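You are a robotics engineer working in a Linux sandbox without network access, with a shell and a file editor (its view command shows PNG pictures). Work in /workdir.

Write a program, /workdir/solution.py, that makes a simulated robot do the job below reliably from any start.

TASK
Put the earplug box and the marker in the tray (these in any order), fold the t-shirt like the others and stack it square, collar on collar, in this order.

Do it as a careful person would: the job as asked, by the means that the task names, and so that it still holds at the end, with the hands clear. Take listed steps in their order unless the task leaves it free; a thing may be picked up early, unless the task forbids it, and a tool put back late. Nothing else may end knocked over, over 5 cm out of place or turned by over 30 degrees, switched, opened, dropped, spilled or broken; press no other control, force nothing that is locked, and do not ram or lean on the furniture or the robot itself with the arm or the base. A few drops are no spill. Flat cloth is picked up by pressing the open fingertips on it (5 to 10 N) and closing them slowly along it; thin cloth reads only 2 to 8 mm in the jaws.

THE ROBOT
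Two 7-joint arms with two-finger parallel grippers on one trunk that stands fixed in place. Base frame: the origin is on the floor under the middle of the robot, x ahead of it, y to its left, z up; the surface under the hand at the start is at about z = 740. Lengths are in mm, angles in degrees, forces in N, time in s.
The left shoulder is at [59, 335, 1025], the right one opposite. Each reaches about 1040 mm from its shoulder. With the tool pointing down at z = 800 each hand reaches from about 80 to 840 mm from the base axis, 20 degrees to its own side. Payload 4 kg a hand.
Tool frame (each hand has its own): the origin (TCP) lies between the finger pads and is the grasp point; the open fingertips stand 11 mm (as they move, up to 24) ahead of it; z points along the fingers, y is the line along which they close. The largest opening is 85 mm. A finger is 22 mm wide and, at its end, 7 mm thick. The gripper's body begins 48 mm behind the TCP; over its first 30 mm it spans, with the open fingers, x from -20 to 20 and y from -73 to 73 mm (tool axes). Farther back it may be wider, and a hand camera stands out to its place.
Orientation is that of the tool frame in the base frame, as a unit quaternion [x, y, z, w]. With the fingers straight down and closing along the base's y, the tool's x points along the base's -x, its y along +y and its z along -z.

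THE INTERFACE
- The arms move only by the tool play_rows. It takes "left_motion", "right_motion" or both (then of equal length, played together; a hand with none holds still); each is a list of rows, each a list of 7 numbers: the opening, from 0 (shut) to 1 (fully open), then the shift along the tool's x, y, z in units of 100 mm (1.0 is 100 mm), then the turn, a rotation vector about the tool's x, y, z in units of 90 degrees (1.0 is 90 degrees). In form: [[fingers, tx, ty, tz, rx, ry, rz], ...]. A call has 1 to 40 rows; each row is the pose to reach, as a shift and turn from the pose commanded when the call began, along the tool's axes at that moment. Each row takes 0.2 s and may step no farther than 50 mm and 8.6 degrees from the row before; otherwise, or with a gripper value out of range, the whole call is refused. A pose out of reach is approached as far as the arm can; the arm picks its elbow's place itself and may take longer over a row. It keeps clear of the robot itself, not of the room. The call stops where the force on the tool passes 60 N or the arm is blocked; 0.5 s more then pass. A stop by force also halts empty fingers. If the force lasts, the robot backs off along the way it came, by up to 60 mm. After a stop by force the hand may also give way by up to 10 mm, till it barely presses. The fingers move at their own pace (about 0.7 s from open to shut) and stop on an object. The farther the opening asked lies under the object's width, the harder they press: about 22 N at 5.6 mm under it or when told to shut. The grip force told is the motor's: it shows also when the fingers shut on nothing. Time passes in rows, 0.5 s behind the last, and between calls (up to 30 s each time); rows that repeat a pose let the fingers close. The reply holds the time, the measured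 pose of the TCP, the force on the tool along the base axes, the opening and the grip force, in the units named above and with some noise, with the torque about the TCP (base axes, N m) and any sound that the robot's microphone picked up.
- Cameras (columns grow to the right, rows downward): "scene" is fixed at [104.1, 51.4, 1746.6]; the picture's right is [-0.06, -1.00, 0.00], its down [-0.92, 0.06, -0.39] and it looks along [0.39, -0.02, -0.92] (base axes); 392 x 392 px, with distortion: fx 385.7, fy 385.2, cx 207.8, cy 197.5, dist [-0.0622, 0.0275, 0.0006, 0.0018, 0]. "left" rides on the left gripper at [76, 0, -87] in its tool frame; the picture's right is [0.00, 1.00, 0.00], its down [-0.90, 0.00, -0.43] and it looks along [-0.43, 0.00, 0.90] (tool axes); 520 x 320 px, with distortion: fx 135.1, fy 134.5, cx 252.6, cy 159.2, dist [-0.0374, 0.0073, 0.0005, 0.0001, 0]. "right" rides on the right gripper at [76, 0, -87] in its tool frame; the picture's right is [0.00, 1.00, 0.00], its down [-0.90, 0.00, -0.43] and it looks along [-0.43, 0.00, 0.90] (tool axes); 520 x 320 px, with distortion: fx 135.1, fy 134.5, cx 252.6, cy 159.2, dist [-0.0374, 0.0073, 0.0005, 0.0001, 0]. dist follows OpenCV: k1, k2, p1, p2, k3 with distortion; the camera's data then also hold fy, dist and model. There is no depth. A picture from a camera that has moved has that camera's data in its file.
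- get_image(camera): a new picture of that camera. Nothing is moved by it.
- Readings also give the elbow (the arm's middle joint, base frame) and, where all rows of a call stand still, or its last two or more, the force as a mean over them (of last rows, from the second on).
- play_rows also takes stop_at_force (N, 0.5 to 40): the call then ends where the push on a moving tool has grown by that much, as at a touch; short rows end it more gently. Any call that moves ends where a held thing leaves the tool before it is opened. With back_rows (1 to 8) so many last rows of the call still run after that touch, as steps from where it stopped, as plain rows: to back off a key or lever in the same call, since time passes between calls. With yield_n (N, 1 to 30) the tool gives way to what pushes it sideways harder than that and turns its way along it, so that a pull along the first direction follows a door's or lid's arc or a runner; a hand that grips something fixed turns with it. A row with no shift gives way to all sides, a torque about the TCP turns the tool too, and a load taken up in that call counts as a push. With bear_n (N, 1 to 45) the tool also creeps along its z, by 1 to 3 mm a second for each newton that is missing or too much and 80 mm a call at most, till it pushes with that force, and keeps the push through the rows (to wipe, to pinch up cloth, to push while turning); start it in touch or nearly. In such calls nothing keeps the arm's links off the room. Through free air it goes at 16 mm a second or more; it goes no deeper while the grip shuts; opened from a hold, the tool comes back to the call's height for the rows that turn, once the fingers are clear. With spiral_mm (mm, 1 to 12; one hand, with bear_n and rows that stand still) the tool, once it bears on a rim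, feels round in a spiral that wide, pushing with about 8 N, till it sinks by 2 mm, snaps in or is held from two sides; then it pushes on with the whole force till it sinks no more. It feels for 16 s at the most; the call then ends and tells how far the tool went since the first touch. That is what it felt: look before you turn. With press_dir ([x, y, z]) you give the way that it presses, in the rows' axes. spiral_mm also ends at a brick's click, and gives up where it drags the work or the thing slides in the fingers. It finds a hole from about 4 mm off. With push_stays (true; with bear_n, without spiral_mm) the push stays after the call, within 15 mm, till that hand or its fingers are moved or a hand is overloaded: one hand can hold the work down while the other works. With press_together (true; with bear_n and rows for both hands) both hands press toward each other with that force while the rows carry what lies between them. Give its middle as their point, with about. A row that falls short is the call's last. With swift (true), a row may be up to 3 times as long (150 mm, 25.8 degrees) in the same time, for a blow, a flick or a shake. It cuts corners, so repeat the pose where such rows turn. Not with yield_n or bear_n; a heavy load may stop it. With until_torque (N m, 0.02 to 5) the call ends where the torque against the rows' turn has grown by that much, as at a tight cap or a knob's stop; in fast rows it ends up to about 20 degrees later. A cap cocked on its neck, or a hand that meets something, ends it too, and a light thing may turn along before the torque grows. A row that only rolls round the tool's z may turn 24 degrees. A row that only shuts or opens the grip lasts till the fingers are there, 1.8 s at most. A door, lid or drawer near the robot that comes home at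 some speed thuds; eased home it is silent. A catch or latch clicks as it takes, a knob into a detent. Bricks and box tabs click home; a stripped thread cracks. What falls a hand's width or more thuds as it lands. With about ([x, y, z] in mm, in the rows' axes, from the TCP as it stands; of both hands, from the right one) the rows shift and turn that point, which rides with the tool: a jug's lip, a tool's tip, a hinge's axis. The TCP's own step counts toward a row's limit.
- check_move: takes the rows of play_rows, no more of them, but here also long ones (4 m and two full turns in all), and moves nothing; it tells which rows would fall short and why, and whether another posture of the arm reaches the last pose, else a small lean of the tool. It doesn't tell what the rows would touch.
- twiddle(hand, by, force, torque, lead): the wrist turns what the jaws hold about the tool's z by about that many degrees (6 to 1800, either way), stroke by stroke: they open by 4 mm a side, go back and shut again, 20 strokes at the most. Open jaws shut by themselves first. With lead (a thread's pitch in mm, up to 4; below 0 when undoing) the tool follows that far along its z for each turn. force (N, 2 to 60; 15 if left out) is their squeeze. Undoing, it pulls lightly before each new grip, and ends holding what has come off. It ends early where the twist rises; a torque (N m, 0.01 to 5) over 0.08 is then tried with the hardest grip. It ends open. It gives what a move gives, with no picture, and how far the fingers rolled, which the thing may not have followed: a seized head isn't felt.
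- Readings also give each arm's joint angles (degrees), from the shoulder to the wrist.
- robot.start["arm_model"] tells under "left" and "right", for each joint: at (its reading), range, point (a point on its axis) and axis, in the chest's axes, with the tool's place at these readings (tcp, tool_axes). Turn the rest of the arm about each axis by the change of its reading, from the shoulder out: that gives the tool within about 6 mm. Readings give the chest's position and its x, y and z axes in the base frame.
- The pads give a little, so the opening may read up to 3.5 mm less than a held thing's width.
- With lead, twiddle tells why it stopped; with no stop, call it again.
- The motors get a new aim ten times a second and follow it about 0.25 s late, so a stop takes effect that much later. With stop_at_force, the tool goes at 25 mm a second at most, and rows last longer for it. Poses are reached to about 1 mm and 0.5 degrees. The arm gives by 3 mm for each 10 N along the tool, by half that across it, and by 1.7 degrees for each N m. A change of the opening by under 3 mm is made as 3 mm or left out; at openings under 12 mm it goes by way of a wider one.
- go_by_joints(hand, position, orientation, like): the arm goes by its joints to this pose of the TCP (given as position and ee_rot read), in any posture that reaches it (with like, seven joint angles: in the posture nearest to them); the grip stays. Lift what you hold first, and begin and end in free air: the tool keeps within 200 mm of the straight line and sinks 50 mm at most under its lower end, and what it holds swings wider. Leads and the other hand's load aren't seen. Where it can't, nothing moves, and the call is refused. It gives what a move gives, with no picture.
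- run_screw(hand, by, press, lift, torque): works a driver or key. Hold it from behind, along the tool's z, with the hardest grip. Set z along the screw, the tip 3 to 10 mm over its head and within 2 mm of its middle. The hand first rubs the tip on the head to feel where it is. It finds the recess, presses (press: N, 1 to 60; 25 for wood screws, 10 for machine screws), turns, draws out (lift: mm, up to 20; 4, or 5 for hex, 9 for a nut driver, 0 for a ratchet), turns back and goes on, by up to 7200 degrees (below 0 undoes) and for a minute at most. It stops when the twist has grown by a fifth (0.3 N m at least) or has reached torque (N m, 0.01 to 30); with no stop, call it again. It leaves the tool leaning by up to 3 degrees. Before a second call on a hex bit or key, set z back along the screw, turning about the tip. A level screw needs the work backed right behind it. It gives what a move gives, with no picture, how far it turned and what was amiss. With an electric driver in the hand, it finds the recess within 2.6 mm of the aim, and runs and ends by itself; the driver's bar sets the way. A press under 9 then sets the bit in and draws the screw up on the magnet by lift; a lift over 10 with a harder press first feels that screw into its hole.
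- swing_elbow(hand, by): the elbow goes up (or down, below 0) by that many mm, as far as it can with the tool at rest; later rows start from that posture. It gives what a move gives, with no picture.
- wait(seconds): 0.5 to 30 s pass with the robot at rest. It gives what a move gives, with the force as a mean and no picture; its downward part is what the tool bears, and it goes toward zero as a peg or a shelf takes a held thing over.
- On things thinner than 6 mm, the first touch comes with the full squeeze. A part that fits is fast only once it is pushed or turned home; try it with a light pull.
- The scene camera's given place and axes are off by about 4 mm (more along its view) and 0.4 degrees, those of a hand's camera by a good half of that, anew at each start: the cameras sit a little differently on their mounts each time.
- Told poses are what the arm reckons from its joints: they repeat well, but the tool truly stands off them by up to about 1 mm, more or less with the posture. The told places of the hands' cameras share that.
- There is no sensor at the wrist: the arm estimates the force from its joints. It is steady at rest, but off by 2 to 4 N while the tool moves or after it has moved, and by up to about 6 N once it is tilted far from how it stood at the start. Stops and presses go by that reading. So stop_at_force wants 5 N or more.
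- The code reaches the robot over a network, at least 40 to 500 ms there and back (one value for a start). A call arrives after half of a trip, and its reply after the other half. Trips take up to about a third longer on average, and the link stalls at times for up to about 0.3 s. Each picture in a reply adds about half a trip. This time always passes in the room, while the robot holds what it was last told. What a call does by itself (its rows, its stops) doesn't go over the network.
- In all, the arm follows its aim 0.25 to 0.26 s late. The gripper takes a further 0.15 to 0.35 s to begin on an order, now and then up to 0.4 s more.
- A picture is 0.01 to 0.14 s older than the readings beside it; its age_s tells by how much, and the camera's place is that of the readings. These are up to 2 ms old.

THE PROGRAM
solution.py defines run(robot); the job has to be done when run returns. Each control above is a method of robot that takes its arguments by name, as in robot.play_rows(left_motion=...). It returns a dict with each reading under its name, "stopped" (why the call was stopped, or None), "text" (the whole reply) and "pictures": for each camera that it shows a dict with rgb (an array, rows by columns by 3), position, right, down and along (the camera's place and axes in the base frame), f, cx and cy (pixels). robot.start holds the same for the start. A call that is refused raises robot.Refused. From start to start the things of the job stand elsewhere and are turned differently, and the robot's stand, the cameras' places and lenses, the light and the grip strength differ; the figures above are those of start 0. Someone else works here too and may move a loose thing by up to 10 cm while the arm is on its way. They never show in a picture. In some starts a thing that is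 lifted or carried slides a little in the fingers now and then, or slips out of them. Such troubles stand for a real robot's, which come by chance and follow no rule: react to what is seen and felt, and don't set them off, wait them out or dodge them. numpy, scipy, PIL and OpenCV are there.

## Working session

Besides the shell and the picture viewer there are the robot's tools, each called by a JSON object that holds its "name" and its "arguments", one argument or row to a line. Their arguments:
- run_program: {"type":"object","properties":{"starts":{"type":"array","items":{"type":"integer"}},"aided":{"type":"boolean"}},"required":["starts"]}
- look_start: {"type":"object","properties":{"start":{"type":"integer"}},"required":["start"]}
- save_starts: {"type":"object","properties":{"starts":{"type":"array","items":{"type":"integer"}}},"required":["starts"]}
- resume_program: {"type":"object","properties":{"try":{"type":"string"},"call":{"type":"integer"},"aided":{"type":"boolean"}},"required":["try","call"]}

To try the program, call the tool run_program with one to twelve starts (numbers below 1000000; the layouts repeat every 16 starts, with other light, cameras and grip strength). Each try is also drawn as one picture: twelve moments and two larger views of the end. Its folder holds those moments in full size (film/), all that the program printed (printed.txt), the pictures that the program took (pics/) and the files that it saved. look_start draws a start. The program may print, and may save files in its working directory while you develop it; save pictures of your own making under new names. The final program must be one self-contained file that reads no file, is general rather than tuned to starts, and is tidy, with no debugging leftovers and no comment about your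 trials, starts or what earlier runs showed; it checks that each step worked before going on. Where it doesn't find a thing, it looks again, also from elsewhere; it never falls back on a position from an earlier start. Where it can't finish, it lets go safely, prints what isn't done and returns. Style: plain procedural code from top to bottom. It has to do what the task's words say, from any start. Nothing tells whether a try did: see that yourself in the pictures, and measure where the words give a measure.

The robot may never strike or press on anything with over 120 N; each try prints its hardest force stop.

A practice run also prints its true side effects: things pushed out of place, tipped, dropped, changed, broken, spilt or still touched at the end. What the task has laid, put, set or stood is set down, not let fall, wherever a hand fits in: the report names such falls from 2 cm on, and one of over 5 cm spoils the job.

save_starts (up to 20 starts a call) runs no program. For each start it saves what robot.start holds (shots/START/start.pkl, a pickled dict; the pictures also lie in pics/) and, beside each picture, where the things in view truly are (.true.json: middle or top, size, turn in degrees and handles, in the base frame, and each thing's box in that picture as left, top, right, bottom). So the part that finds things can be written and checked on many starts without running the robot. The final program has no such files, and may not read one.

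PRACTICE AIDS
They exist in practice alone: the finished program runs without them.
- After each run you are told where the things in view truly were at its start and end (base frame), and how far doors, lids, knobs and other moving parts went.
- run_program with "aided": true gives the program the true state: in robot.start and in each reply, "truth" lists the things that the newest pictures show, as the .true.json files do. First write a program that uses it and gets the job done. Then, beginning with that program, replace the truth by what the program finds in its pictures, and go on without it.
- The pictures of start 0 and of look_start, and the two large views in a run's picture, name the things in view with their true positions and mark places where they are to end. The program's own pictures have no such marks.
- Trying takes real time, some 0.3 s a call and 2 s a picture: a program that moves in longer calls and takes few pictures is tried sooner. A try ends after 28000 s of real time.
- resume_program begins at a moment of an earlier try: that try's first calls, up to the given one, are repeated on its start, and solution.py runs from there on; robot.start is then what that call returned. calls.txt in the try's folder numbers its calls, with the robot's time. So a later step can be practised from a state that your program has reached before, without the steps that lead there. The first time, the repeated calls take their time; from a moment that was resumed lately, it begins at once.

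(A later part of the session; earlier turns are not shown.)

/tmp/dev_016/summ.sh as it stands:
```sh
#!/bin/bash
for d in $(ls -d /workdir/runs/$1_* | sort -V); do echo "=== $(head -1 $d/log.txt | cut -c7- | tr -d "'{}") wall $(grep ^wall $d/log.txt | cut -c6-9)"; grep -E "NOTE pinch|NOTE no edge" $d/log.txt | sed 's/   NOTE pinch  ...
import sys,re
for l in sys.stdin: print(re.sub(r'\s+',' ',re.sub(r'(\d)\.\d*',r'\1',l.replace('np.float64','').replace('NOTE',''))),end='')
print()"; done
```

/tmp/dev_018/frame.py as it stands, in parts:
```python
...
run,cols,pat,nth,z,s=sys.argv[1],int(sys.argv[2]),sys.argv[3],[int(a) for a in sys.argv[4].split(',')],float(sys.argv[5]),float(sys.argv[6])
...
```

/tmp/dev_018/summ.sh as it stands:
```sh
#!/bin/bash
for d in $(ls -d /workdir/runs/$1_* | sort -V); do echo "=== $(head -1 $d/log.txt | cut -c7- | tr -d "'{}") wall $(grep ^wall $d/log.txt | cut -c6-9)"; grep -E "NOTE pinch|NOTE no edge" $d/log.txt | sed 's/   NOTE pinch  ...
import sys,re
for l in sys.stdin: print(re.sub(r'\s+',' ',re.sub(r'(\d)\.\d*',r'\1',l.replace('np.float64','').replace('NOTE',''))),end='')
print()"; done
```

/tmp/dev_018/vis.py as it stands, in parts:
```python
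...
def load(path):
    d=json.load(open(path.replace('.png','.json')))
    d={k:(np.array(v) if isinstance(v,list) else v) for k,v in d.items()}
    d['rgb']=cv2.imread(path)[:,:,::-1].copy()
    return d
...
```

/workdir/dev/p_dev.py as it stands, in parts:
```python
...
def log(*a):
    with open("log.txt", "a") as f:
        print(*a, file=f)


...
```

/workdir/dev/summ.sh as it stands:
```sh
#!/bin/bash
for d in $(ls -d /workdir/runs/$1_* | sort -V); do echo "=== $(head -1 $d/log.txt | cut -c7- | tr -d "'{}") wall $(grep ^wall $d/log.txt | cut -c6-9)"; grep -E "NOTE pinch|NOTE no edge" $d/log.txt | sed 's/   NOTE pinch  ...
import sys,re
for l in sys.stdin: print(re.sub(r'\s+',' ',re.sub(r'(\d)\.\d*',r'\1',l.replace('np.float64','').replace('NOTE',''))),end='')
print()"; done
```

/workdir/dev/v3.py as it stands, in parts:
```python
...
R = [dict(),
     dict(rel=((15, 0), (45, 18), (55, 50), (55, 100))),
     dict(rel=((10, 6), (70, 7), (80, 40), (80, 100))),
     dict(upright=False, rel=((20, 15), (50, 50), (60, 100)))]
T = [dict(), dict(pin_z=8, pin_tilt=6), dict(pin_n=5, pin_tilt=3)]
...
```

```bash
cd /workdir; dev/summ.sh 020 | cut -c1-260; python3 dev/frame.py 020 6 survey 11,12 795 1.4
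```

```text
=== 320  wall 3379
Lsleeve 1.9 [5 0] True Rside 4.8 [-0 1] True;Lside 3.6 [-0 -3] True;Rsleeve 2.9 [5 -6] True;Lhem 4.3 [10 -0] True Rhem 6.8 [5 -0] True;Lpacket 6.8 [0 7] True;Rpacket 8.8 [-0 -2] True;
746 746 761 761 765 782 782 782 782 782 782 818 823 822 822  strip [343 -78 8] {'left': (136), 'right': (-132)} [143 151]  packet [603 -37 9] [155 144] -185 196 
=== 321 rel: ((15, 0), (45, 18), (55, 50), (55, 100)) wall 3229
Lsleeve 4.1 [3 1] True Rside 3.1 [-0 1] True;Lside 4.3 [-0 -6] True;Rsleeve 2.9 [7 -1] True;Lhem 4.3 [7 -0] True Rhem 6.7 [9 -0] True;Lpacket 6.7 [0 9] True;Rpacket 10.8 [0 2] True;
746 746 761 761 762 779 779 779 779 779 779 815 820 818 818  strip [299 -79 8] {'left': (137), 'right': (-135)} [140 144]  packet [568 -49 10] [151 143] -184 188 
=== 322 rel: ((10, 6), (70, 7), (80, 40), (80, 100)) wall 3212
Lsleeve 1.9 [3 1] True Rside 5.9 [0 -1] True;Lside 4.1 [-0 -7] True;Rsleeve 1.9 [5 -9] True;Lhem 7.8 [9 -0] True Rhem 7 [2 -0] True;Lpacket 8.1 [0 10] True;Rpacket 7.8 [-1 -7] True;
746 746 764 764 763 781 781 781 781 781 781 817 818 818 818  strip [297 -42 8] {'left': (135), 'right': (-136)} [141 150]  packet [565 -5 8] [153 145] -184 191 
=== 323 upright: False, rel: ((20, 15), (50, 50), (60, 100)) wall 3215
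Lsleeve 2 [3 -0] True Rside 5.2 [0 -4] True;Lside 5.2 [-0 -12] True;Rsleeve 2 [3 -14] True;Lhem 4 [4 -0] True Rhem 7.6 [3 -0] True;Lpacket 7.6 [-0 -4] True;Rpacket 8.4 [-0 -2] True;
746 746 761 761 765 780 780 780 780 780 780 825 825 825 825  strip [296 -68 8] {'left': (133), 'right': (-128)} [140 148]  packet [556 -28 8] [151 141] -184 193 
=== 324 pin_z: 8, pin_tilt: 6 wall 3173
Lsleeve 2 [3 4] True Rside 4.5 [0 -1] True;Lside 5.9 [-0 -4] True;Rsleeve 2.8 [3 -7] True;Lhem 8.1 [10 -0] True Rhem 8.4 [4 -0] True;Lpacket 7.3 [1 9] True;Rpacket 6.7 [-0 -1] True;
746 746 763 763 763 792 792 792 792 792 792 818 818 818 818  strip [292 -68 8] {'left': (133), 'right': (-137)} [138 147]  packet [558 -33 6] [146 144] -184 190 
=== 325 rel: ((15, 0), (45, 18), (55, 50), (55, 100)), pin_z: 8, pin_tilt: 6 wall 3361
Lsleeve 2.5 [5 2] True Rside 6.1 [0 -1] True;Lside 4.3 [-0 -2] True;Rsleeve 2.5 [1 -9] True;Lhem 7.2 [7 -0] True Rhem 7.2 [1 -0] True;Lpacket 7.2 [0 1] True;Rpacket 8.3 [-0 -6] True;
746 746 763 763 764 780 780 780 780 780 780 821 822 822 822  strip [291 -58 8] {'left': (136), 'right': (-134)} [141 150]  packet [555 -14 6] [148 146] -184 190 
=== 326 rel: ((10, 6), (70, 7), (80, 40), (80, 100)), pin_z: 8, pin_tilt: 6 wall 3201
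Lsleeve 2 [1 4] True Rside 6 [-0 0] True;Lside 5.2 [-0 -4] True;Rsleeve 2.8 [2 -6] True;Lhem 6 [6 -0] True Rhem 6 [3 -0] True;Lpacket 6.8 [0 6] True;Rpacket 7.6 [-0 -1] True;
746 746 762 762 762 778 778 778 778 778 778 814 814 814 814  strip [300 -46 9 ] {'left': (139), 'right': (-133)} [142 147]  packet [565 -0 8 ] [148 144] -185 191 
=== 327 upright: False, rel: ((20, 15), (50, 50), (60, 100)), pin_z: 8, pin_tilt: 6 wall 3082
Lsleeve 3.2 [3 -1] True Rside 3.2 [0 -1] True;Lside 5.5 [-0 -2] True;Rsleeve 3.2 [3 -3] True;Lhem 8.5 [6 0] True Rhem 8 [3 -0] True;Lpacket 8.5 [0 2] True;Rpacket 7.5 [0 -4] True;
746 746 760 760 765 788 788 788 788 788 788 816 815 815 815  strip [297 -81 8] {'left': (137), 'right': (-135)} [139 145]  packet [556 -39 8] [147 142] -185 191 
=== 328 pin_n: 5, pin_tilt: 3 wall 2791
Lsleeve 2.3 [6 -3] True Rside 5.9 [0 -3] True;Lside 5.1 [-0 -13] True;Rsleeve 2 [6 -11] True;Lhem 8.2 [5 0] True Rhem 7.4 [4 -0] True;Lpacket 7 [0 5] True;Rpacket 7.4 [-0 -0] True;
     !! left hand out of reach, approached as far as the arm can: row 5 (row 5: the arm would meet the robot's body; short by 3.0 mm and 7.0 degrees) [98.0, 67.7, 47.8, 64.5, -9.7, 39.8, -89.4] [-30.9, 62.4, -36.6, 21.2, 32.4, 98.
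     !! left hand out of reach, approached as far as the arm can: row 1 (row 1: the arm would meet the robot's body; short by 3.0 mm and 8.0 degrees) [98.1, 67.8, 47.9, 64.5, -9.7, 39.8, -89.4] [-30.9, 62.4, -36.6, 21.2, 32.4, 98.
     !! left hand out of reach, approached as far as the arm can: row 1 (row 1: the arm would meet the robot's body; short by 5.0 mm and 8.0 degrees) [97.9, 68.6, 47.9, 63.7, -9.6, 40.9, -89.7] [-30.9, 62.4, -36.6, 21.2, 32.4, 98.
746 746 765 765 765 784 784 784 784 784 784 816 816 816 816  strip [299 -75 8] {'left': (139), 'right': (-132)} [140 148]  packet [560 -37 9 ] [150 146] -186 193 
=== 329 rel: ((15, 0), (45, 18), (55, 50), (55, 100)), pin_n: 5, pin_tilt: 3 wall 3146
Lsleeve 1.9 [7 -0] True Rside 4.7 [0 -1] True;Lside 5.3 [-0 -1] True;Rsleeve 2.5 [1 -9] True;Lhem 7.1 [12 -0] True Rhem 6.5 [5 -0] True;Lpacket 6.5 [-0 6] True;Rpacket 8.4 [-0 -1] True;
746 746 761 761 762 782 782 782 782 782 782 818 818 818 818  strip [292 -87 9] {'left': (139), 'right': (-140)} [145 147]  packet [557 -44 9] [151 145] -186 195 
=== 330 rel: ((10, 6), (70, 7), (80, 40), (80, 100)), pin_n: 5, pin_tilt: 3 wall 3118
Lsleeve 2 [4 -0] True Rside 4.8 [0 -1] True;Lside 5.2 [-0 -7] True;Rsleeve 2.9 [2 -13] True;Lhem 6 [9 -0] True Rhem 6 [7 -0] True;Lpacket 8.5 [0 5] True;Rpacket 9.6 [0 1] True;
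746 746 761 761 764 784 784 784 784 784 784 817 817 817 817  strip [290 -61 8] {'left': (131), 'right': (-136)} [138 145]  packet [574 -2 4] [146 141] -183 187 
=== 331 upright: False, rel: ((20, 15), (50, 50), (60, 100)), pin_n: 5, pin_tilt: 3 wall 3280
Lsleeve 2.8 [-1 2] True Rside 5.5 [0 -2] True;Lside 5.3 [0 -3] True;Rsleeve 2.1 [3 -5] True;Lhem 7.1 [2 0] True Rhem 7.1 [2 -0] True;Lpacket 8.1 [1 13] True;Rpacket 6.4 [-0 -1] True;
746 746 761 761 764 786 786 786 786 786 786 816 816 816 816  strip [304 -73 8] {'left': (140), 'right': (-135)} [143 151]  packet [569 -44 9] [156 146 ] -188 196 
```

View /tmp/s.png

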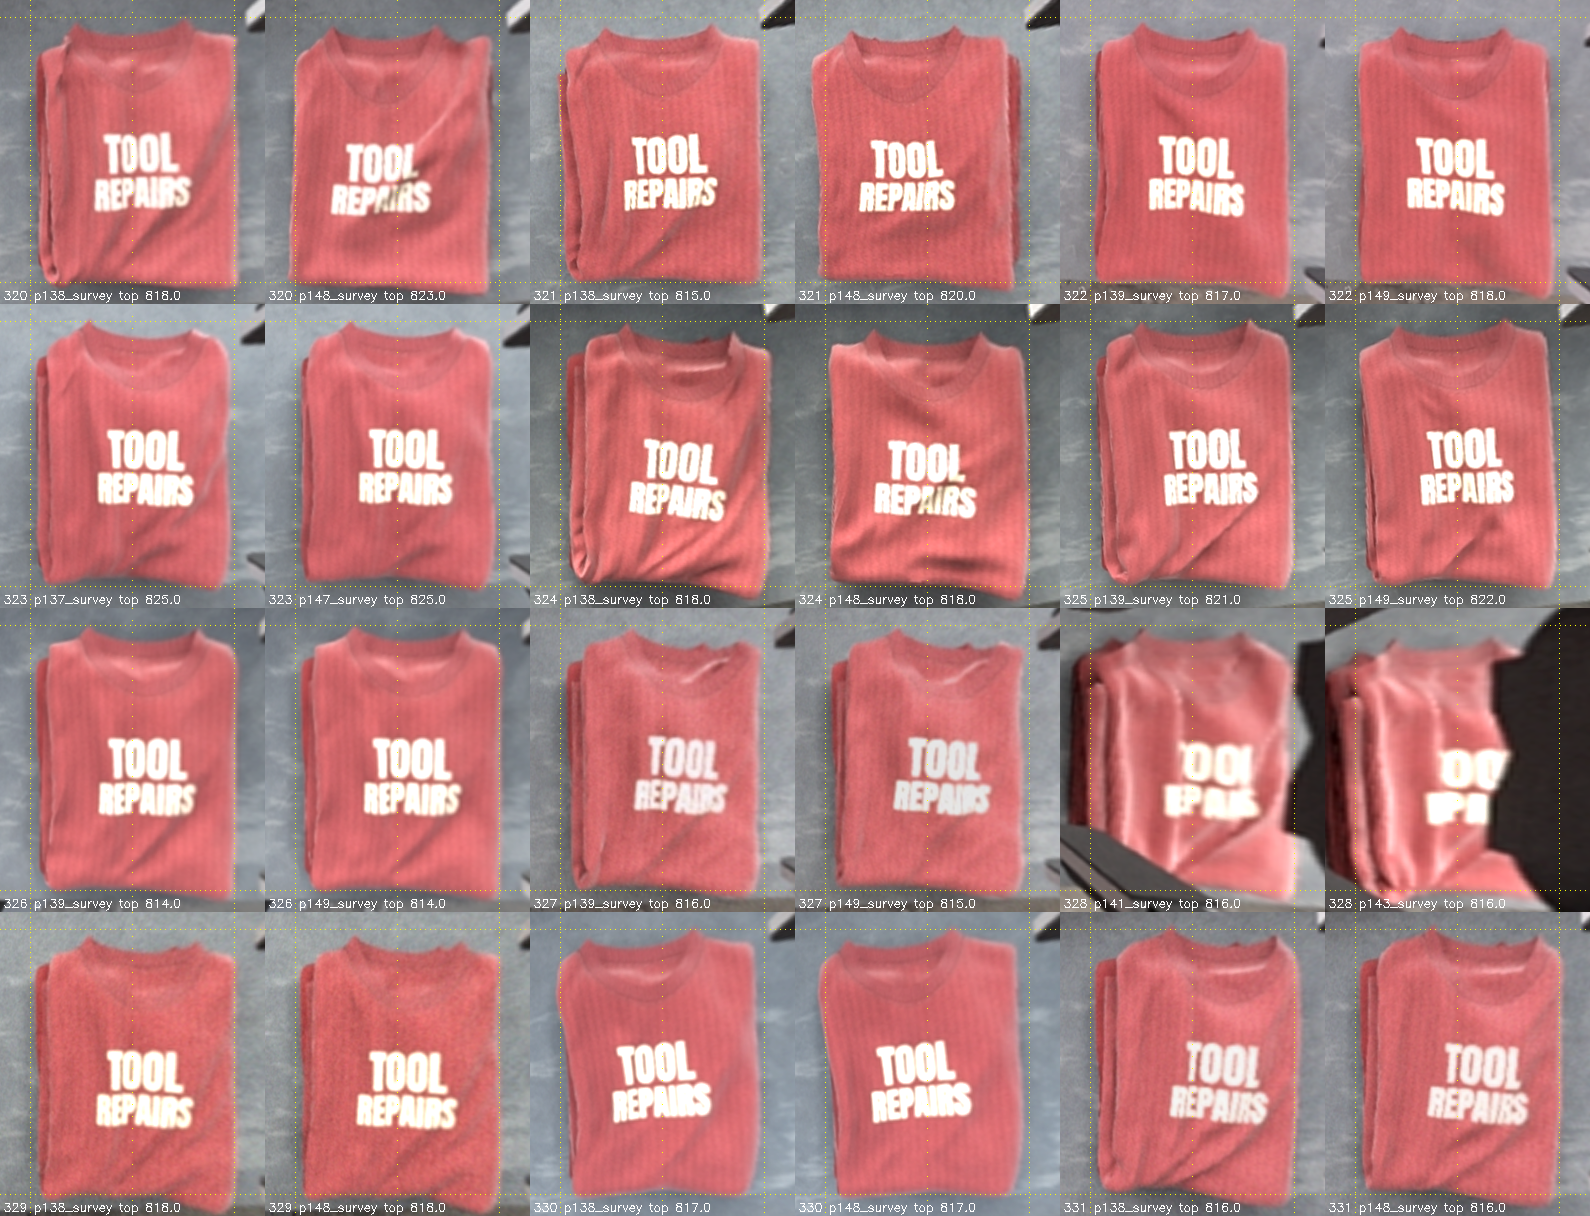

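```bash
cd /workdir && for k in 320 321 322 323 324 325 326 327 329 330 331; do echo == $k; grep -E "NOTE square" runs/020_start$k/log.txt | cut -c15-200; done; grep -A22 "NOTE flip 2" runs/020_start328/log.txt | cut -c1-330; grep "shirt {" runs/020_start322/log.txt | head -1; grep -h "NOTE pushed\|NOTE home" runs/020_start32[018]/log.txt
```

```text
== 320
 [[-2.0, -9.0], [-0.0, -10.0], [-2.0, 3.0], [8.0, 2.0]] [-35.3   0. ] [-31.1  -5.6]
 [[1.0, 16.0], [-3.0, -21.0], [24.0, 11.0], [3.0, -5.0]] [-35.3   0. ] [-40.6  30. ]
== 321
 [[5.0, -1.0], [5.0, -5.0], [9.0, 9.0], [-2.0, -5.0]] [-37.2   0.3] [-33.2  -1.8]
 [[21.0, 14.0], [5.0, -14.0], [21.0, 13.0], [8.0, -11.0]] [-37.2   0.3] [-39.   36.3]
== 322
 [[-6.0, -3.0], [-1.0, -14.0], [8.0, 11.0], [-9.0, -3.0]] [-36.2   0.5] [-38.3  -1.4]
 [[-4.0, -0.0], [-2.0, -16.0], [12.0, 18.0], [-6.0, -10.0]] [-36.2   0.5] [-38.2   8.1]
== 323
 [[-7.0, -12.0], [8.0, -2.0], [7.0, 8.0], [-2.0, 8.0]] [-37.2   0.6] [-23.2 -15.3]
 [[-8.0, -9.0], [8.0, -2.0], [5.0, 16.0], [1.0, 7.0]] [-37.2   0.6] [-21.6  -8. ]
== 324
 [[-3.0, -10.0], [8.0, -11.0], [-1.0, -4.0], [-9.0, 5.0]] [-34.8   0.2] [-39.4 -15. ]
 [[-3.0, -6.0], [5.0, -13.0], [3.0, 11.0], [-6.0, -6.0]] [-34.8   0.2] [-38.2   8.9]
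== 325
 [[-5.0, -10.0], [11.0, -7.0], [11.0, 5.0], [5.0, 6.0]] [-35.4   0.2] [-23.  -15.4]
 [[-4.0, -10.0], [7.0, -7.0], [10.0, 17.0], [9.0, 1.0]] [-35.4   0.2] [-22.6  -4.8]
== 326
 [[-2.0, -9.0], [5.0, -14.0], [7.0, -0.0], [-0.0, 7.0]] [-36.2   1.2] [-29.7 -11.9]
 [[-2.0, -9.0], [3.0, -12.0], [6.0, 1.0], [1.0, 8.0]] [-36.2   1.2] [-29.1 -11.9]
== 327
 [[-5.0, -11.0], [9.0, -14.0], [15.0, 10.0], [-13.0, 12.0]] [-36.8   0.5] [-27.7 -20.1]
 [[-6.0, -10.0], [8.0, -14.0], [13.0, 15.0], [-12.0, 13.0]] [-36.8   0.5] [-29.  -15.4]
== 329
 [[-3.0, -7.0], [3.0, -18.0], [2.0, 2.0], [-7.0, 3.0]] [-35.7  -0. ] [-37.5  -9.6]
 [[-3.0, -5.0], [1.0, -19.0], [2.0, 5.0], [-7.0, 3.0]] [-35.7  -0. ] [-38.8  -6.5]
== 330
 [[1.0, -13.0], [-0.0, 1.0], [13.0, 14.0], [17.0, -2.0]] [-36.5   1. ] [-28.6   9.7]
 [[8.0, -13.0], [-2.0, -0.0], [15.0, 19.0], [23.0, -1.0]] [-36.5   1. ] [-28.7  17.1]
== 331
 [[-1.0, -8.0], [11.0, -22.0], [2.0, -5.0], [-4.0, 24.0]] [-34.1  -2.1] [-32.5 -32.7]
 [[-1.0, -7.0], [6.0, -21.0], [3.0, 1.0], [-2.0, 20.0]] [-34.1  -2.1] [-34.1 -25.5]
   NOTE flip 2
#129 p129_flip2_left top 823.0 neck [743.0, -375.0]
#130 p130_flip2_right top 823.0 neck [743.0, -375.0]
#131 with_retries/turn_onto_pile t=288 real 45 n=1  | r [650, -271, 788, 14, 5, 1] F[1, 1, 5] w32.0 e[388, -423, 1271]
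#132 with_retries/turn_onto_pile t=290 real 41 n=5  | r [651, -276, 890, 14, 5, 1] F[-1, -2, 1] w32.0 e[357, -422, 1309]
#133 with_retries/turn_onto_pile t=292 real 47 n=8  | r [680, -620, 949, 0, 2, 0] F[-2, -1, 0] w85.0 e[376, -527, 1222]
#134 with_retries/turn_onto_pile t=294 real 51 n=12  | l [397, -333, 796, 14, 39, -9] F[-1, -1, 10] w7.0 e[13, -58, 1180]
     !! left hand out of reach, approached as far as the arm can: row 5 (row 5: the arm would meet the robot's body; short by 3.0 mm and 7.0 degrees) [98.0, 67.7, 47.8, 64.5, -9.7, 39.8, -89.4] [-30.9, 62.4, -36.6, 21.2, 32.4, 98.4, 18.2]
#135 with_retries/turn_onto_pile t=295 real 23 n=8  | l [397, -333, 796, 14, 39, -9] F[-1, -1, 10] w7.0 e[12, -58, 1179]
     !! left hand out of reach, approached as far as the arm can: row 1 (row 1: the arm would meet the robot's body; short by 3.0 mm and 8.0 degrees) [98.1, 67.8, 47.9, 64.5, -9.7, 39.8, -89.4] [-30.9, 62.4, -36.6, 21.2, 32.4, 98.4, 18.2]
#136 with_retries/turn_onto_pile t=296 real 39 n=10  | l [399, -329, 790, 14, 39, -8] F[0, 1, 4] w32.0 e[14, -61, 1174]
     !! left hand out of reach, approached as far as the arm can: row 1 (row 1: the arm would meet the robot's body; short by 5.0 mm and 8.0 degrees) [97.9, 68.6, 47.9, 63.7, -9.6, 40.9, -89.7] [-30.9, 62.4, -36.6, 21.2, 32.4, 98.4, 18.2]
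#137 with_retries/let_go t=298 real 30 n=4  | l [398, -330, 899, 14, 39, -8] F[0, 1, 1] w32.0 e[41, -27, 1248] | r [680, -620, 949, 0, 2, 0] F[-2, -1, 0] w85.0 e[375, -526, 1223]
#138 with_retries t=300 real 2 n=5  | r [620, -500, 980, 40, 0, 0] F[1, -2, 1] w85.0 e[306, -515, 1312]
#139 with_retries/park_left/travel t=304 real 4 n=16  | l [402, 271, 930, -20, 0, 0] F[0, 0, 0] w85.0 e[140, 291, 1436]
#140 with_retries/turn_onto_pile/survey/travel t=307 real 5 n=13  | r [561, -38, 1040, 99, 0, 0] F[1, -1, 1] w85.0 e[367, -276, 1307]
#141 p141_survey_right top 816.0 neck [738.0, -369.0]
   locate folded shirt None 0.85
#142 with_retries/turn_onto_pile/survey/travel t=309 real 4 n=4  | r [520, 32, 1040, 99, 0, 0] F[0, 0, 1] w85.0 e[356, -230, 1307]
#143 p143_survey_right top 816.0 neck [738.0, -369.0]
   locate folded shirt [581.6, -399.6, 11.0] 0.92
#144 with_retries/let_go t=310 real 1 n=1  | l [402, 270, 929, -20, 0, 0] F[-1, 1, 1] w85.0 e[140, 291, 1436] | r [520, 32, 1040, 99, 0, 0] F[0, 0, 1] w85.0 e[356, -230, 1307]
#145 with_retries t=315 real 5 n=13  | r [622, -498, 982, 40, 0, 0] F[-1, -2, 0] w85.0 e[309, -515, 1309]
      shirt {'name': 'red t-shirt', 'centre': [541.0, -377.0, 791.0], 'corners': [[364.0, -277.0, 801.0], [399.0, -528.0, 804.0], [741.0, -460.0, 790.0], [683.0, -209.0, 788.0]], 'top_z': 817.0, 'own_corners': [[678.0, -317.0, 782.0], [674.0, -358.0, 781.0], [619.0, -399.0, 787.0], [619.0, -439.0, 794.0]], 'lies_open': 0.28, 'neck': [723.0, -337.0, 781.0]}
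   NOTE home [ 704.1 -729.1    4.6]
   NOTE pushed [ 695. -619.    5.] [ 708. -627.    1.]
   NOTE pushed [ 659. -473.    5.] [ 673. -466.    4.]
   NOTE pushed [ 642. -382.    5.] [ 645. -376.    4.]
   NOTE pushed [ 690. -646.    5.] [ 688. -644.    4.]
   NOTE pushed [ 705. -735.    5.] [ 701. -735.    3.]
   NOTE home [ 705.6 -733.3    1.2]
   NOTE pushed [ 703. -623.    1.] [ 719. -631.   -2.]
   NOTE pushed [ 685. -502.    1.] [ 697. -500.   -1.]
   NOTE pushed [ 672. -410.    1.] [ 679. -399.   -0.]
   NOTE pushed [ 699. -649.    1.] [ 697. -643.    1.]
   NOTE pushed [ 706. -739.    1.] [ 703. -731.   -0.]
   NOTE home [ 614.2 -722.8   13.6]
   NOTE pushed [ 588. -616.   14.] [ 589. -613.   14.]
   NOTE pushed [ 579. -487.   14.] [ 575. -485.   14.]
   NOTE pushed [ 571. -396.   14.] [ 569. -393.   14.]
```

```bash
cd /workdir && cat > dev/corn.py <<'F'
import sys,glob,json,re,numpy as np
run=sys.argv[1]; nth=[int(a) for a in sys.argv[2].split(',')]
for d in sorted(glob.glob(f'/workdir/runs/{run}_*')):
    fs=sorted(glob.glob(d+'/p[0-9]*_survey*.json'))
    for n in nth:
        try: T=json.load(open(fs[n]))['truth']
        except IndexError: continue
        p=T.get('folded red t-shirt'); s=T['red t-shirt']
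        a=np.radians(p['yaw']+90); R=np.array([[np.cos(a),np.sin(a)],[-np.sin(a),np.cos(a)]])
        L=lambda q:np.round((np.array(q)[...,:2]-p['centre'][:2])@R.T).astype(int).tolist()
        print(d[-3:],n,'c',L(s['centre']),'corners',L(s['corners']),'neck',L(s['neck']),'top',s['top_z'],'own',L(s['own_corners']))
print(p)
F
python3 dev/corn.py 020 11,12; python3 dev/frame.py 020 3 survey 11,5 800 0.8 322,326,330
```

```text
320 11 c [-21, -14] corners [[-179, 116], [-180, -142], [158, -145], [185, 79]] neck [168, 0] top 818.0 own [[114, 25], [95, -19], [16, -80], [45, -77]]
320 12 c [-26, 3] corners [[-179, 156], [-185, -117], [149, -121], [138, 137]] neck [161, 16] top 823.0 own [[111, 34], [93, -14], [11, -70], [39, -62]]
321 11 c [-21, -7] corners [[-177, 124], [-185, -141], [161, -136], [137, 137]] neck [166, 1] top 815.0 own [[123, 62], [115, -31], [-12, -85], [53, -69]]
321 12 c [-22, 12] corners [[-175, 156], [-185, -114], [149, -112], [139, 161]] neck [163, 31] top 820.0 own [[123, 73], [114, -27], [-14, -77], [53, -50]]
322 11 c [-28, -6] corners [[-178, 131], [-200, -121], [148, -132], [148, 126]] neck [158, -8] top 817.0 own [[119, 22], [106, -17], [43, -45], [34, -84]]
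322 12 c [-27, -2] corners [[-181, 133], [-198, -118], [142, -126], [145, 136]] neck [154, 5] top 818.0 own [[119, 27], [107, -14], [43, -43], [36, -78]]
323 11 c [-17, -9] corners [[-174, 119], [-177, -116], [165, -136], [155, 119]] neck [172, -15] top 825.0 own [[110, 19], [97, -12], [52, -65], [50, -84]]
323 12 c [-17, -7] corners [[-177, 126], [-177, -115], [165, -134], [162, 119]] neck [174, -12] top 825.0 own [[110, 20], [97, -11], [53, -64], [50, -83]]
324 11 c [-24, -16] corners [[-194, -116], [147, -144], [152, 103], [-166, 119]] neck [161, -21] top 818.0 own [[125, 11], [107, -37], [28, -54], [42, -95]]
324 12 c [-24, -7] corners [[-185, -124], [137, -133], [151, 134], [-177, 129]] neck [158, 2] top 818.0 own [[124, 18], [106, -35], [28, -53], [46, -78]]
325 11 c [-17, -10] corners [[-178, 104], [-176, -126], [170, -132], [149, 122]] neck [173, -6] top 821.0 own [[121, 35], [104, -5], [71, -46], [45, -83]]
325 12 c [-17, -6] corners [[-176, 117], [-174, -125], [174, -120], [147, 139]] neck [172, 5] top 822.0 own [[122, 39], [105, -5], [71, -46], [46, -80]]
326 11 c [-21, -13] corners [[-178, 117], [-188, -130], [158, -140], [156, 116]] neck [167, -15] top 814.0 own [[124, 22], [99, -22], [-15, -79], [45, -89]]
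326 12 c [-21, -14] corners [[-179, 115], [-188, -131], [158, -140], [156, 116]] neck [167, -16] top 814.0 own [[125, 23], [99, -23], [-15, -79], [45, -88]]
327 11 c [-22, -7] corners [[-178, 116], [-194, -117], [160, -131], [158, 109]] neck [163, -32] top 816.0 own [[115, 32], [89, 9], [72, -22], [46, -78]]
327 12 c [-22, -6] corners [[-178, 126], [-191, -120], [160, -131], [160, 108]] neck [164, -32] top 815.0 own [[115, 28], [89, 10], [72, -21], [46, -77]]
328 11 c [-22, -8] corners [[-176, 119], [-185, -126], [152, -140], [140, 126]] neck [169, -16] top 816.0 own [[109, 37], [102, -22], [42, -62], [53, -71]]
328 12 c [-22, -8] corners [[-176, 119], [-185, -126], [152, -140], [140, 126]] neck [169, -16] top 816.0 own [[109, 37], [102, -22], [42, -62], [53, -71]]
329 11 c [-30, -14] corners [[-180, 123], [-195, -131], [150, -141], [148, 114]] neck [161, -18] top 818.0 own [[114, 49], [81, -7], [30, -59], [30, -90]]
329 12 c [-30, -13] corners [[-179, 128], [-196, -130], [150, -140], [149, 113]] neck [162, -18] top 818.0 own [[114, 48], [81, -6], [30, -58], [30, -90]]
330 11 c [-16, -6] corners [[-181, 121], [-170, -117], [164, -132], [142, 145]] neck [169, 26] top 817.0 own [[115, 64], [120, -27], [12, -92], [55, -83]]
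330 12 c [-16, -2] corners [[-182, 122], [-170, -116], [167, -126], [141, 152]] neck [168, 34] top 817.0 own [[113, 69], [120, -26], [12, -90], [56, -76]]
331 11 c [-22, -16] corners [[-163, 126], [-197, -125], [160, -141], [147, 105]] neck [164, -39] top 816.0 own [[117, 15], [112, -25], [46, -58], [50, -84]]
331 12 c [-22, -13] corners [[-174, 124], [-196, -123], [158, -139], [149, 108]] neck [165, -38] top 816.0 own [[116, 17], [112, -24], [46, -57], [50, -83]]
{'name': 'folded red t-shirt', 'centre': [611.0, -372.0, 769.0], 'size': [286.0, 372.0, 20.0], 'yaw': -83.0, 'tilt': 0, 'foot_top_z': [760.0, 779.0]}
```

View /workdir/runs/020_start322/film.png

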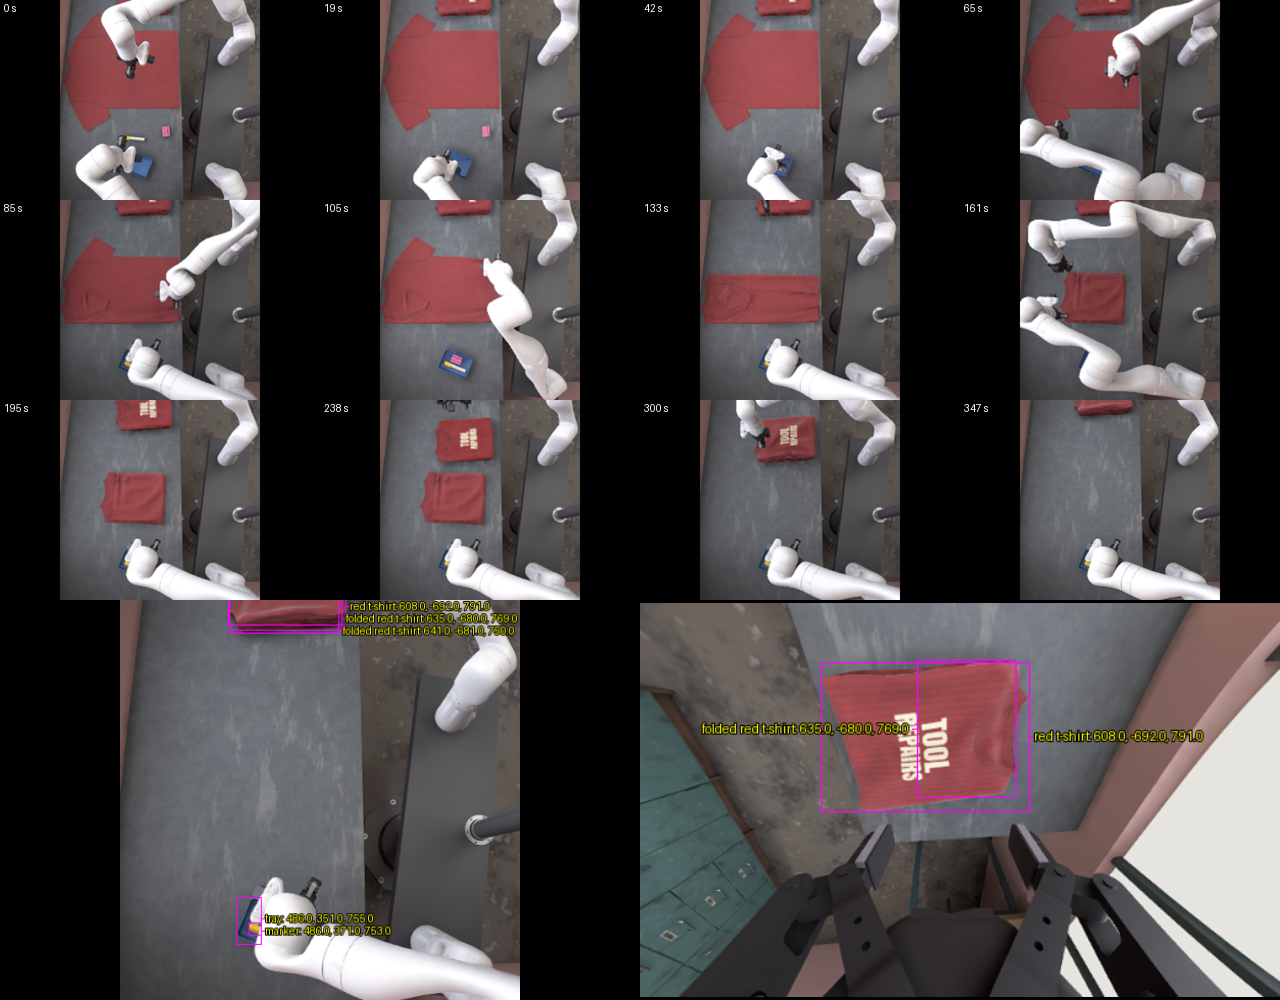

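```bash
cd /workdir && python3 - <<'F'
import glob,json,re,numpy as np
for d in sorted(glob.glob('runs/020_*')):
    fs=sorted(glob.glob(d+'/p[0-9]*_survey*.json')); s=json.load(open(fs[10]))['truth']['red t-shirt']
    m=re.search(r'NOTE packet \[(.*?)\]',open(d+'/log.txt').read()); p=[float(a) for a in m[1].split()]
    a=np.radians(p[2]); R=np.array([[np.cos(a),np.sin(a)],[-np.sin(a),np.cos(a)]])
    L=lambda q:np.round((np.array(q)[...,:2]-p[:2])@R.T).astype(int).tolist()
    print(d[-3:],'c',L(s['centre']),L(s['corners']),'neck',L(s['neck']),'own',L(s['own_corners']),s['top_z'])
F
head -48 runs/020_start331/log.txt | cut -c1-170; grep -l "Trying" runs/*/printed.txt; grep -c hover_left runs/0{14,16,18,20}_*/log.txt | tr '\n' ' '
```

```text
320 c [-15, 2] [[-165, 159], [-171, -142], [147, -158], [166, 137]] neck [177, -26] own [[111, -50], [107, 101], [52, -36], [50, 61]] 782.0
321 c [-18, 1] [[-175, 150], [-182, -141], [153, -150], [165, 134]] neck [174, -15] own [[117, -57], [102, 115], [43, -48], [49, 61]] 779.0
322 c [-20, 0] [[-170, 154], [-174, -142], [156, -151], [158, 136]] neck [169, -25] own [[113, -43], [106, 92], [45, -32], [44, 64]] 781.0
323 c [-20, -2] [[-178, 150], [-180, -148], [154, -155], [157, 142]] neck [177, -25] own [[100, -38], [101, 106], [52, -35], [44, 64]] 780.0
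324 c [-19, 2] [[-172, 150], [-170, -132], [159, -144], [152, 142]] neck [170, -19] own [[115, -27], [99, 98], [46, -42], [44, 73]] 792.0
325 c [-22, 2] [[-167, 155], [-184, -144], [160, -145], [150, 147]] neck [171, -20] own [[107, -48], [98, 89], [50, -37], [36, 66]] 780.0
326 c [-20, 5] [[-176, 143], [-181, -139], [158, -146], [150, 147]] neck [172, -13] own [[116, -38], [104, 104], [47, -42], [45, 70]] 778.0
327 c [-18, 0] [[-181, 148], [-177, -139], [164, -148], [159, 144]] neck [177, -11] own [[108, -58], [107, 61], [56, -50], [46, 56]] 788.0
328 c [-16, 0] [[-169, 144], [-175, -143], [157, -150], [162, 144]] neck [179, -15] own [[109, -53], [114, 67], [58, -24], [56, 57]] 784.0
329 c [-17, 2] [[-165, 155], [-169, -143], [163, -149], [163, 134]] neck [176, -26] own [[117, -71], [117, 91], [49, -43], [41, 72]] 782.0
330 c [-20, 1] [[-169, 149], [-182, -137], [149, -146], [155, 135]] neck [170, -25] own [[110, -65], [123, 61], [46, -41], [42, 76]] 784.0
331 c [-18, 3] [[-175, 154], [-178, -134], [152, -151], [162, 143]] neck [175, -7] own [[111, -52], [125, 68], [39, -48], [48, 54]] 786.0
start 331 {'upright': False, 'rel': ((20, 15), (50, 50), (60, 100)), 'pin_n': 5, 'pin_tilt': 3}
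#1  t=2 real 3 n=7  | r [520, -480, 1030, 130, 0, 0] F[1, 1, 0] w85.1 e[207, -463, 1396]
#2 fill_tray/find_things/travel t=4 real 3 n=7  | l [479, 150, 1030, -180, 0, 0] F[-1, -1, -2] w85.1 e[259, 371, 1393]
#3 swing {'hand': 'left', 'by': 25.04307659313963} [258.9, 371.1, 1393.1] [223.0, 324.0, 1413.0] [4.4, 23.2, -28.5, 78.9, 11.0, 80.7, 147.2] []
#4 p004_find_things_left top 746.0 neck [1003.0, -174.0]
   locate tray [430.2, 265.0, 22.6] 0.96 [433.0, 269.0, 755.0] -68.0
   locate marker [486.9, 62.4, -6.7] 0.92 [485.0, 64.0, 749.0] -8.0
   locate earplug box [383.6, 138.1, -75.3] 0.89 [385.0, 140.0, 751.0] -76.0
#5 fill_tray/put_in_tray/pick_up/travel t=9 real 4 n=6  | l [487, 62, 880, -187, 0, 0] F[0, 0, -1] w36.1 e[305, 270, 1362]
#6 fill_tray/put_in_tray/pick_up/hover t=10 real 2 n=2  | l [488, 62, 815, -187, 0, 0] F[0, 0, -1] w36.1 e[329, 254, 1339]
#7 p007_hover_left top 746.0 neck [1003.0, -174.0]
   locate marker [488.2, 64.4, -7.3] 0.90 [485.0, 64.0, 749.0] -8.0
#8 fill_tray/put_in_tray/pick_up t=11 real 1 n=1  | l [488, 64, 785, -187, 0, 0] F[0, 0, 1] w36.1 e[342, 250, 1327]
#9 fill_tray/put_in_tray/pick_up t=14 real 4 n=1  | l [489, 65, 743, -187, 0, 0] F[0, -1, 0] w36.1 e[361, 237, 1304]
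#10 fill_tray/put_in_tray/pick_up t=15 real 2 n=1  | l [488, 64, 744, -188, 0, 0] F[-1, -1, -2] w17.7 e[358, 236, 1306]
#11 fill_tray/put_in_tray/pick_up t=16 real 2 n=3  | l [488, 64, 786, -187, 0, 0] F[0, -1, -1] w17.7 e[343, 250, 1326]
#12 fill_tray/put_in_tray/set_in_tray/hover t=18 real 4 n=7  | l [474, 283, 787, -157, 0, 0] F[-1, -1, -1] w17.7 e[300, 365, 1369]
#13 p013_hover_left top 746.0 neck [1003.0, -174.0]
   locate tray [433.1, 268.4, 23.2] 0.98 [433.0, 269.0, 755.0] -68.0
#14 fill_tray/put_in_tray/set_in_tray t=20 real 3 n=2  | l [426, 288, 786, -157, 0, 0] F[1, -1, -1] w17.7 e[274, 357, 1386]
#15 fill_tray/put_in_tray/set_in_tray t=22 real 5 n=1 stopped in row 1 (left hand): the force on the tool changed by as much as was asked; the commanded pose now lies on 
#16 fill_tray/put_in_tray/set_in_tray t=23 real 2 n=1  | l [425, 286, 748, -157, 0, 0] F[0, 0, 2] w27.1 e[307, 346, 1365]
#17 fill_tray/put_in_tray/set_in_tray t=25 real 3 n=4  | l [425, 287, 850, -157, 0, 0] F[-1, 0, -1] w27.1 e[223, 363, 1411]
#18 fill_tray/find_things/travel t=27 real 3 n=7  | l [480, 150, 1031, -180, 0, 0] F[0, 1, -1] w85.1 e[226, 330, 1411]
#19 p019_find_things_left top 746.0 neck [1003.0, -174.0]
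   locate tray [429.8, 265.0, 22.5] 0.96 [433.0, 269.0, 755.0] -68.0
   locate marker [423.6, 284.6, 23.3] 0.93 [423.0, 285.0, 753.0] 23.0
   locate earplug box [383.2, 137.9, -75.3] 0.89 [385.0, 140.0, 751.0] -76.0
#20 fill_tray/put_in_tray/pick_up/travel t=32 real 6 n=15  | l [383, 138, 880, -75, 0, 0] F[-1, 0, -1] w58.4 e[195, 278, 1420]
#21 fill_tray/put_in_tray/pick_up/hover t=33 real 2 n=2  | l [383, 138, 815, -75, 0, 0] F[0, -1, -1] w58.4 e[237, 256, 1400]
#22 p022_hover_left top 746.0 neck [1003.0, -174.0]
   locate earplug box [385.7, 140.4, -75.6] 0.90 [385.0, 140.0, 751.0] -76.0
#23 fill_tray/put_in_tray/pick_up t=34 real 1 n=1  | l [386, 141, 785, -76, 0, 0] F[-1, -1, 0] w58.4 e[258, 243, 1386]
#24 fill_tray/put_in_tray/pick_up t=36 real 3 n=1  | l [386, 140, 744, -76, 0, 0] F[1, 0, -1] w58.4 e[288, 226, 1363]
#25 fill_tray/put_in_tray/pick_up t=38 real 3 n=1  | l [386, 140, 744, -76, 0, 0] F[-1, 0, -1] w39.1 e[289, 228, 1363]
#26 fill_tray/put_in_tray/pick_up t=39 real 3 n=3  | l [386, 140, 786, -76, 0, 0] F[0, 0, -2] w39.1 e[260, 247, 1386]
#27 fill_tray/put_in_tray/set_in_tray/hover t=42 real 5 n=10  | l [474, 284, 786, -157, 0, 0] F[0, -2, -1] w39.1 e[308, 403, 1357]
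#28 p028_hover_left top 746.0 neck [1003.0, -174.0]
   locate tray [432.8, 268.2, 23.0] 0.91 [433.0, 269.0, 755.0] -68.0
#29 fill_tray/put_in_tray/set_in_tray t=43 real 2 n=2  | l [440, 251, 787, -157, 0, 0] F[0, 0, 0] w39.1 e[297, 378, 1369]
#30 fill_tray/put_in_tray/set_in_tray t=45 real 5 n=1  | l [439, 250, 748, -157, 0, 0] F[0, 0, -1] w39.1 e[327, 369, 1348]
#31 fill_tray/put_in_tray/set_in_tray t=46 real 2 n=1  | l [439, 250, 749, -157, 0, 0] F[0, 0, -2] w47.6 e[326, 371, 1348]
#32 fill_tray/put_in_tray/set_in_tray t=48 real 2 n=4  | l [440, 250, 850, -157, 0, 0] F[-1, -2, 0] w48.1 e[254, 391, 1393]
#33 fill_tray/find_things/travel t=50 real 3 n=7  | l [480, 150, 1031, -180, 0, 0] F[1, 0, -2] w85.1 e[250, 360, 1399]
#34 p034_find_things_left top 746.0 neck [1003.0, -174.0]
   locate tray [432.1, 260.1, 22.6] 0.96 [435.0, 263.0, 755.0] -68.0
   locate marker [421.3, 288.0, 23.0] 0.94 [421.0, 289.0, 753.0] 23.0
   locate earplug box [440.6, 246.1, 21.9] 0.88 [441.0, 247.0, 755.0] -157.0
runs/014_start1/printed.txt
runs/014_start11/printed.txt
runs/014_start12/printed.txt
runs/014_start13/printed.txt
runs/014_start14/printed.txt
runs/014_start3/printed.txt
runs/014_start4/printed.txt
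runs/014_start5/printed.txt
runs/014_start7/printed.txt
runs/014_start8/printed.txt
runs/016_start200/printed.txt
runs/016_start202/printed.txt
runs/016_start214/printed.txt
runs/020_start328/printed.txt
runs/014_start1/log.txt:4 runs/014_start10/log.txt:4 runs/014_start11/log.txt:9 runs/014_start12/log.txt:9 runs/014_start13/log.txt:4 runs/014_start14/log.txt:4 runs/014_start3/log.txt:4 runs/014_start4/log.txt:4 runs/014_start5/log.txt:4 runs/014_start7/log.txt:4 runs/014_start8/log.txt:4 runs/014_start9/log.txt:4 runs/016_start200/log.txt:5 runs/016_start201/log.txt:5 runs/016_start202/log.txt:5 runs/016_start203/log.txt:4 runs/016_start204/log.txt:4 runs/016_start205/log.txt:4 runs/016_start206/log.txt:4 runs/016_start207/log.txt:4 runs/016_start208/log.txt:4 runs/016_start210/log.txt:4 runs/016_start211/log.txt:4 runs/016_start214/log.txt:6 runs/018_start300/log.txt:4 runs/018_start301/log.txt:4 runs/018_start302/log.txt:4 runs/018_start303/log.txt:4 runs/018_start304/log.txt:4 runs/018_start305/log.txt:4 runs/018_start306/log.txt:4 runs/018_start307/log.txt:4 runs/018_start308/log.txt:4 runs/018_start309/log.txt:4 runs/018_start310/log.txt:4 runs/018_start311/log.txt:4 runs/020_start320/log.txt:4 runs/020_start321/log.txt:4 runs/020_start322/log.txt:4 runs/020_start323/log.txt:4 runs/020_start324/log.txt:4 runs/020_start325/log.txt:4 runs/020_start326/log.txt:4 runs/020_start327/log.txt:5 runs/020_start328/log.txt:4 runs/020_start329/log.txt:4 runs/020_start330/log.txt:4 runs/020_start331/log.txt:4 
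```

```bash
cd /workdir && python3 dev/frame.py 020 4 survey 10 755 1.15
```

```text
(no output)
```

View /tmp/s.png

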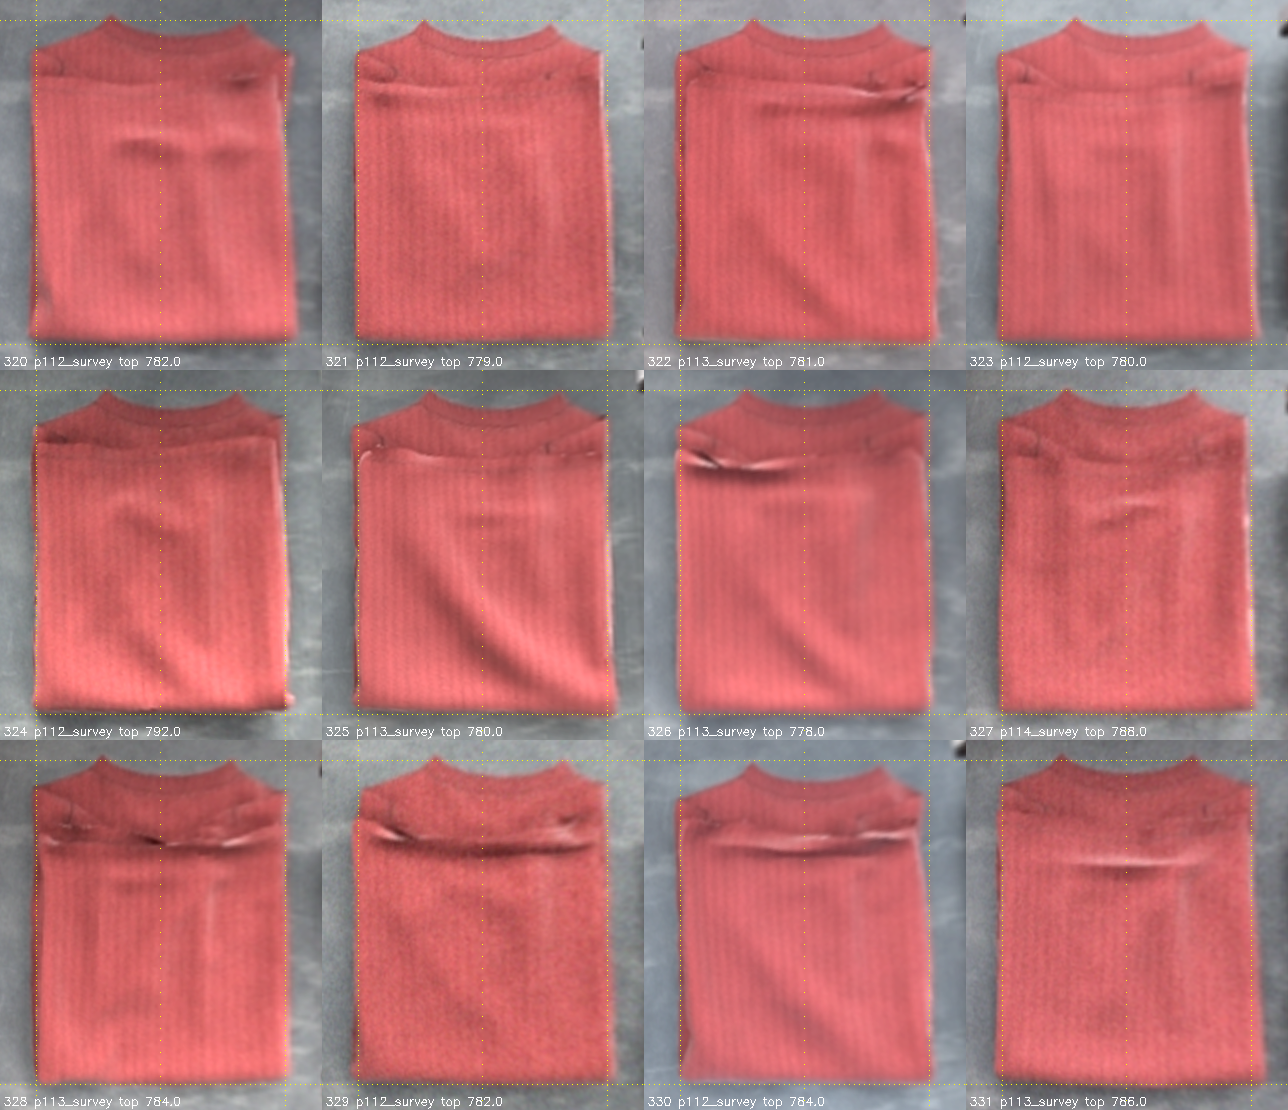

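```bash
cd /workdir && ls runs/*/p*flip[01]* 2>/dev/null | grep png | head -40; for k in 320 321 322 323 324 325 326 327 328 329 330 331; do echo $k $(grep -B1 -E "NOTE flip [012]" runs/020_start$k/log.txt | grep -o " t=[0-9]*") $(ls runs/020_start$k/film | tail -4); done
```

```text
runs/014_start1/p153_flip0_left.png
runs/014_start1/p154_flip0_right.png
runs/014_start1/p156_flip1_left.png
runs/014_start1/p157_flip1_right.png
runs/014_start10/p160_flip0_left.png
runs/014_start10/p161_flip0_right.png
runs/014_start10/p163_flip1_left.png
runs/014_start10/p164_flip1_right.png
runs/014_start13/p153_flip0_left.png
runs/014_start13/p154_flip0_right.png
runs/014_start13/p156_flip1_left.png
runs/014_start13/p157_flip1_right.png
runs/014_start14/p148_flip0_left.png
runs/014_start14/p149_flip0_right.png
runs/014_start14/p151_flip1_left.png
runs/014_start14/p152_flip1_right.png
runs/014_start3/p146_flip0_left.png
runs/014_start3/p147_flip0_right.png
runs/014_start3/p149_flip1_left.png
runs/014_start3/p150_flip1_right.png
runs/014_start4/p152_flip0_left.png
runs/014_start4/p153_flip0_right.png
runs/014_start4/p155_flip1_left.png
runs/014_start4/p156_flip1_right.png
runs/014_start5/p140_flip0_left.png
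runs/014_start5/p141_flip0_right.png
runs/014_start5/p143_flip1_left.png
runs/014_start5/p144_flip1_right.png
runs/014_start8/p147_flip0_left.png
runs/014_start8/p148_flip0_right.png
runs/014_start8/p150_flip1_left.png
runs/014_start8/p151_flip1_right.png
runs/016_start201/p129_flip1_left.png
runs/016_start201/p130_flip1_right.png
runs/016_start202/p135_flip1_left.png
runs/016_start202/p136_flip1_right.png
runs/016_start203/p135_flip1_left.png
runs/016_start203/p136_flip1_right.png
runs/016_start204/p127_flip1_left.png
runs/016_start204/p128_flip1_right.png
320 t=284 t=288 t=291 08_207s.png 09_252s.png 10_315s.png 11_366s.png
321 t=264 t=268 t=272 08_198s.png 09_236s.png 10_294s.png 11_344s.png
322 t=267 t=272 t=275 08_195s.png 09_238s.png 10_300s.png 11_347s.png
323 t=260 t=264 t=268 08_201s.png 09_239s.png 10_302s.png 11_337s.png
324 t=262 t=267 t=270 08_193s.png 09_235s.png 10_292s.png 11_339s.png
325 t=285 t=290 t=293 08_217s.png 09_263s.png 10_326s.png 11_367s.png
326 t=270 t=274 t=278 08_207s.png 09_250s.png 10_311s.png 11_350s.png
327 t=297 t=302 t=305 08_222s.png 09_266s.png 10_334s.png 11_384s.png
328 t=279 t=283 t=287 08_196s.png 09_240s.png 10_287s.png 11_323s.png
329 t=270 t=274 t=278 08_200s.png 09_241s.png 10_301s.png 11_348s.png
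330 t=276 t=280 t=284 08_210s.png 09_254s.png 10_317s.png 11_359s.png
331 t=267 t=271 t=274 08_206s.png 09_244s.png 10_309s.png 11_346s.png
```

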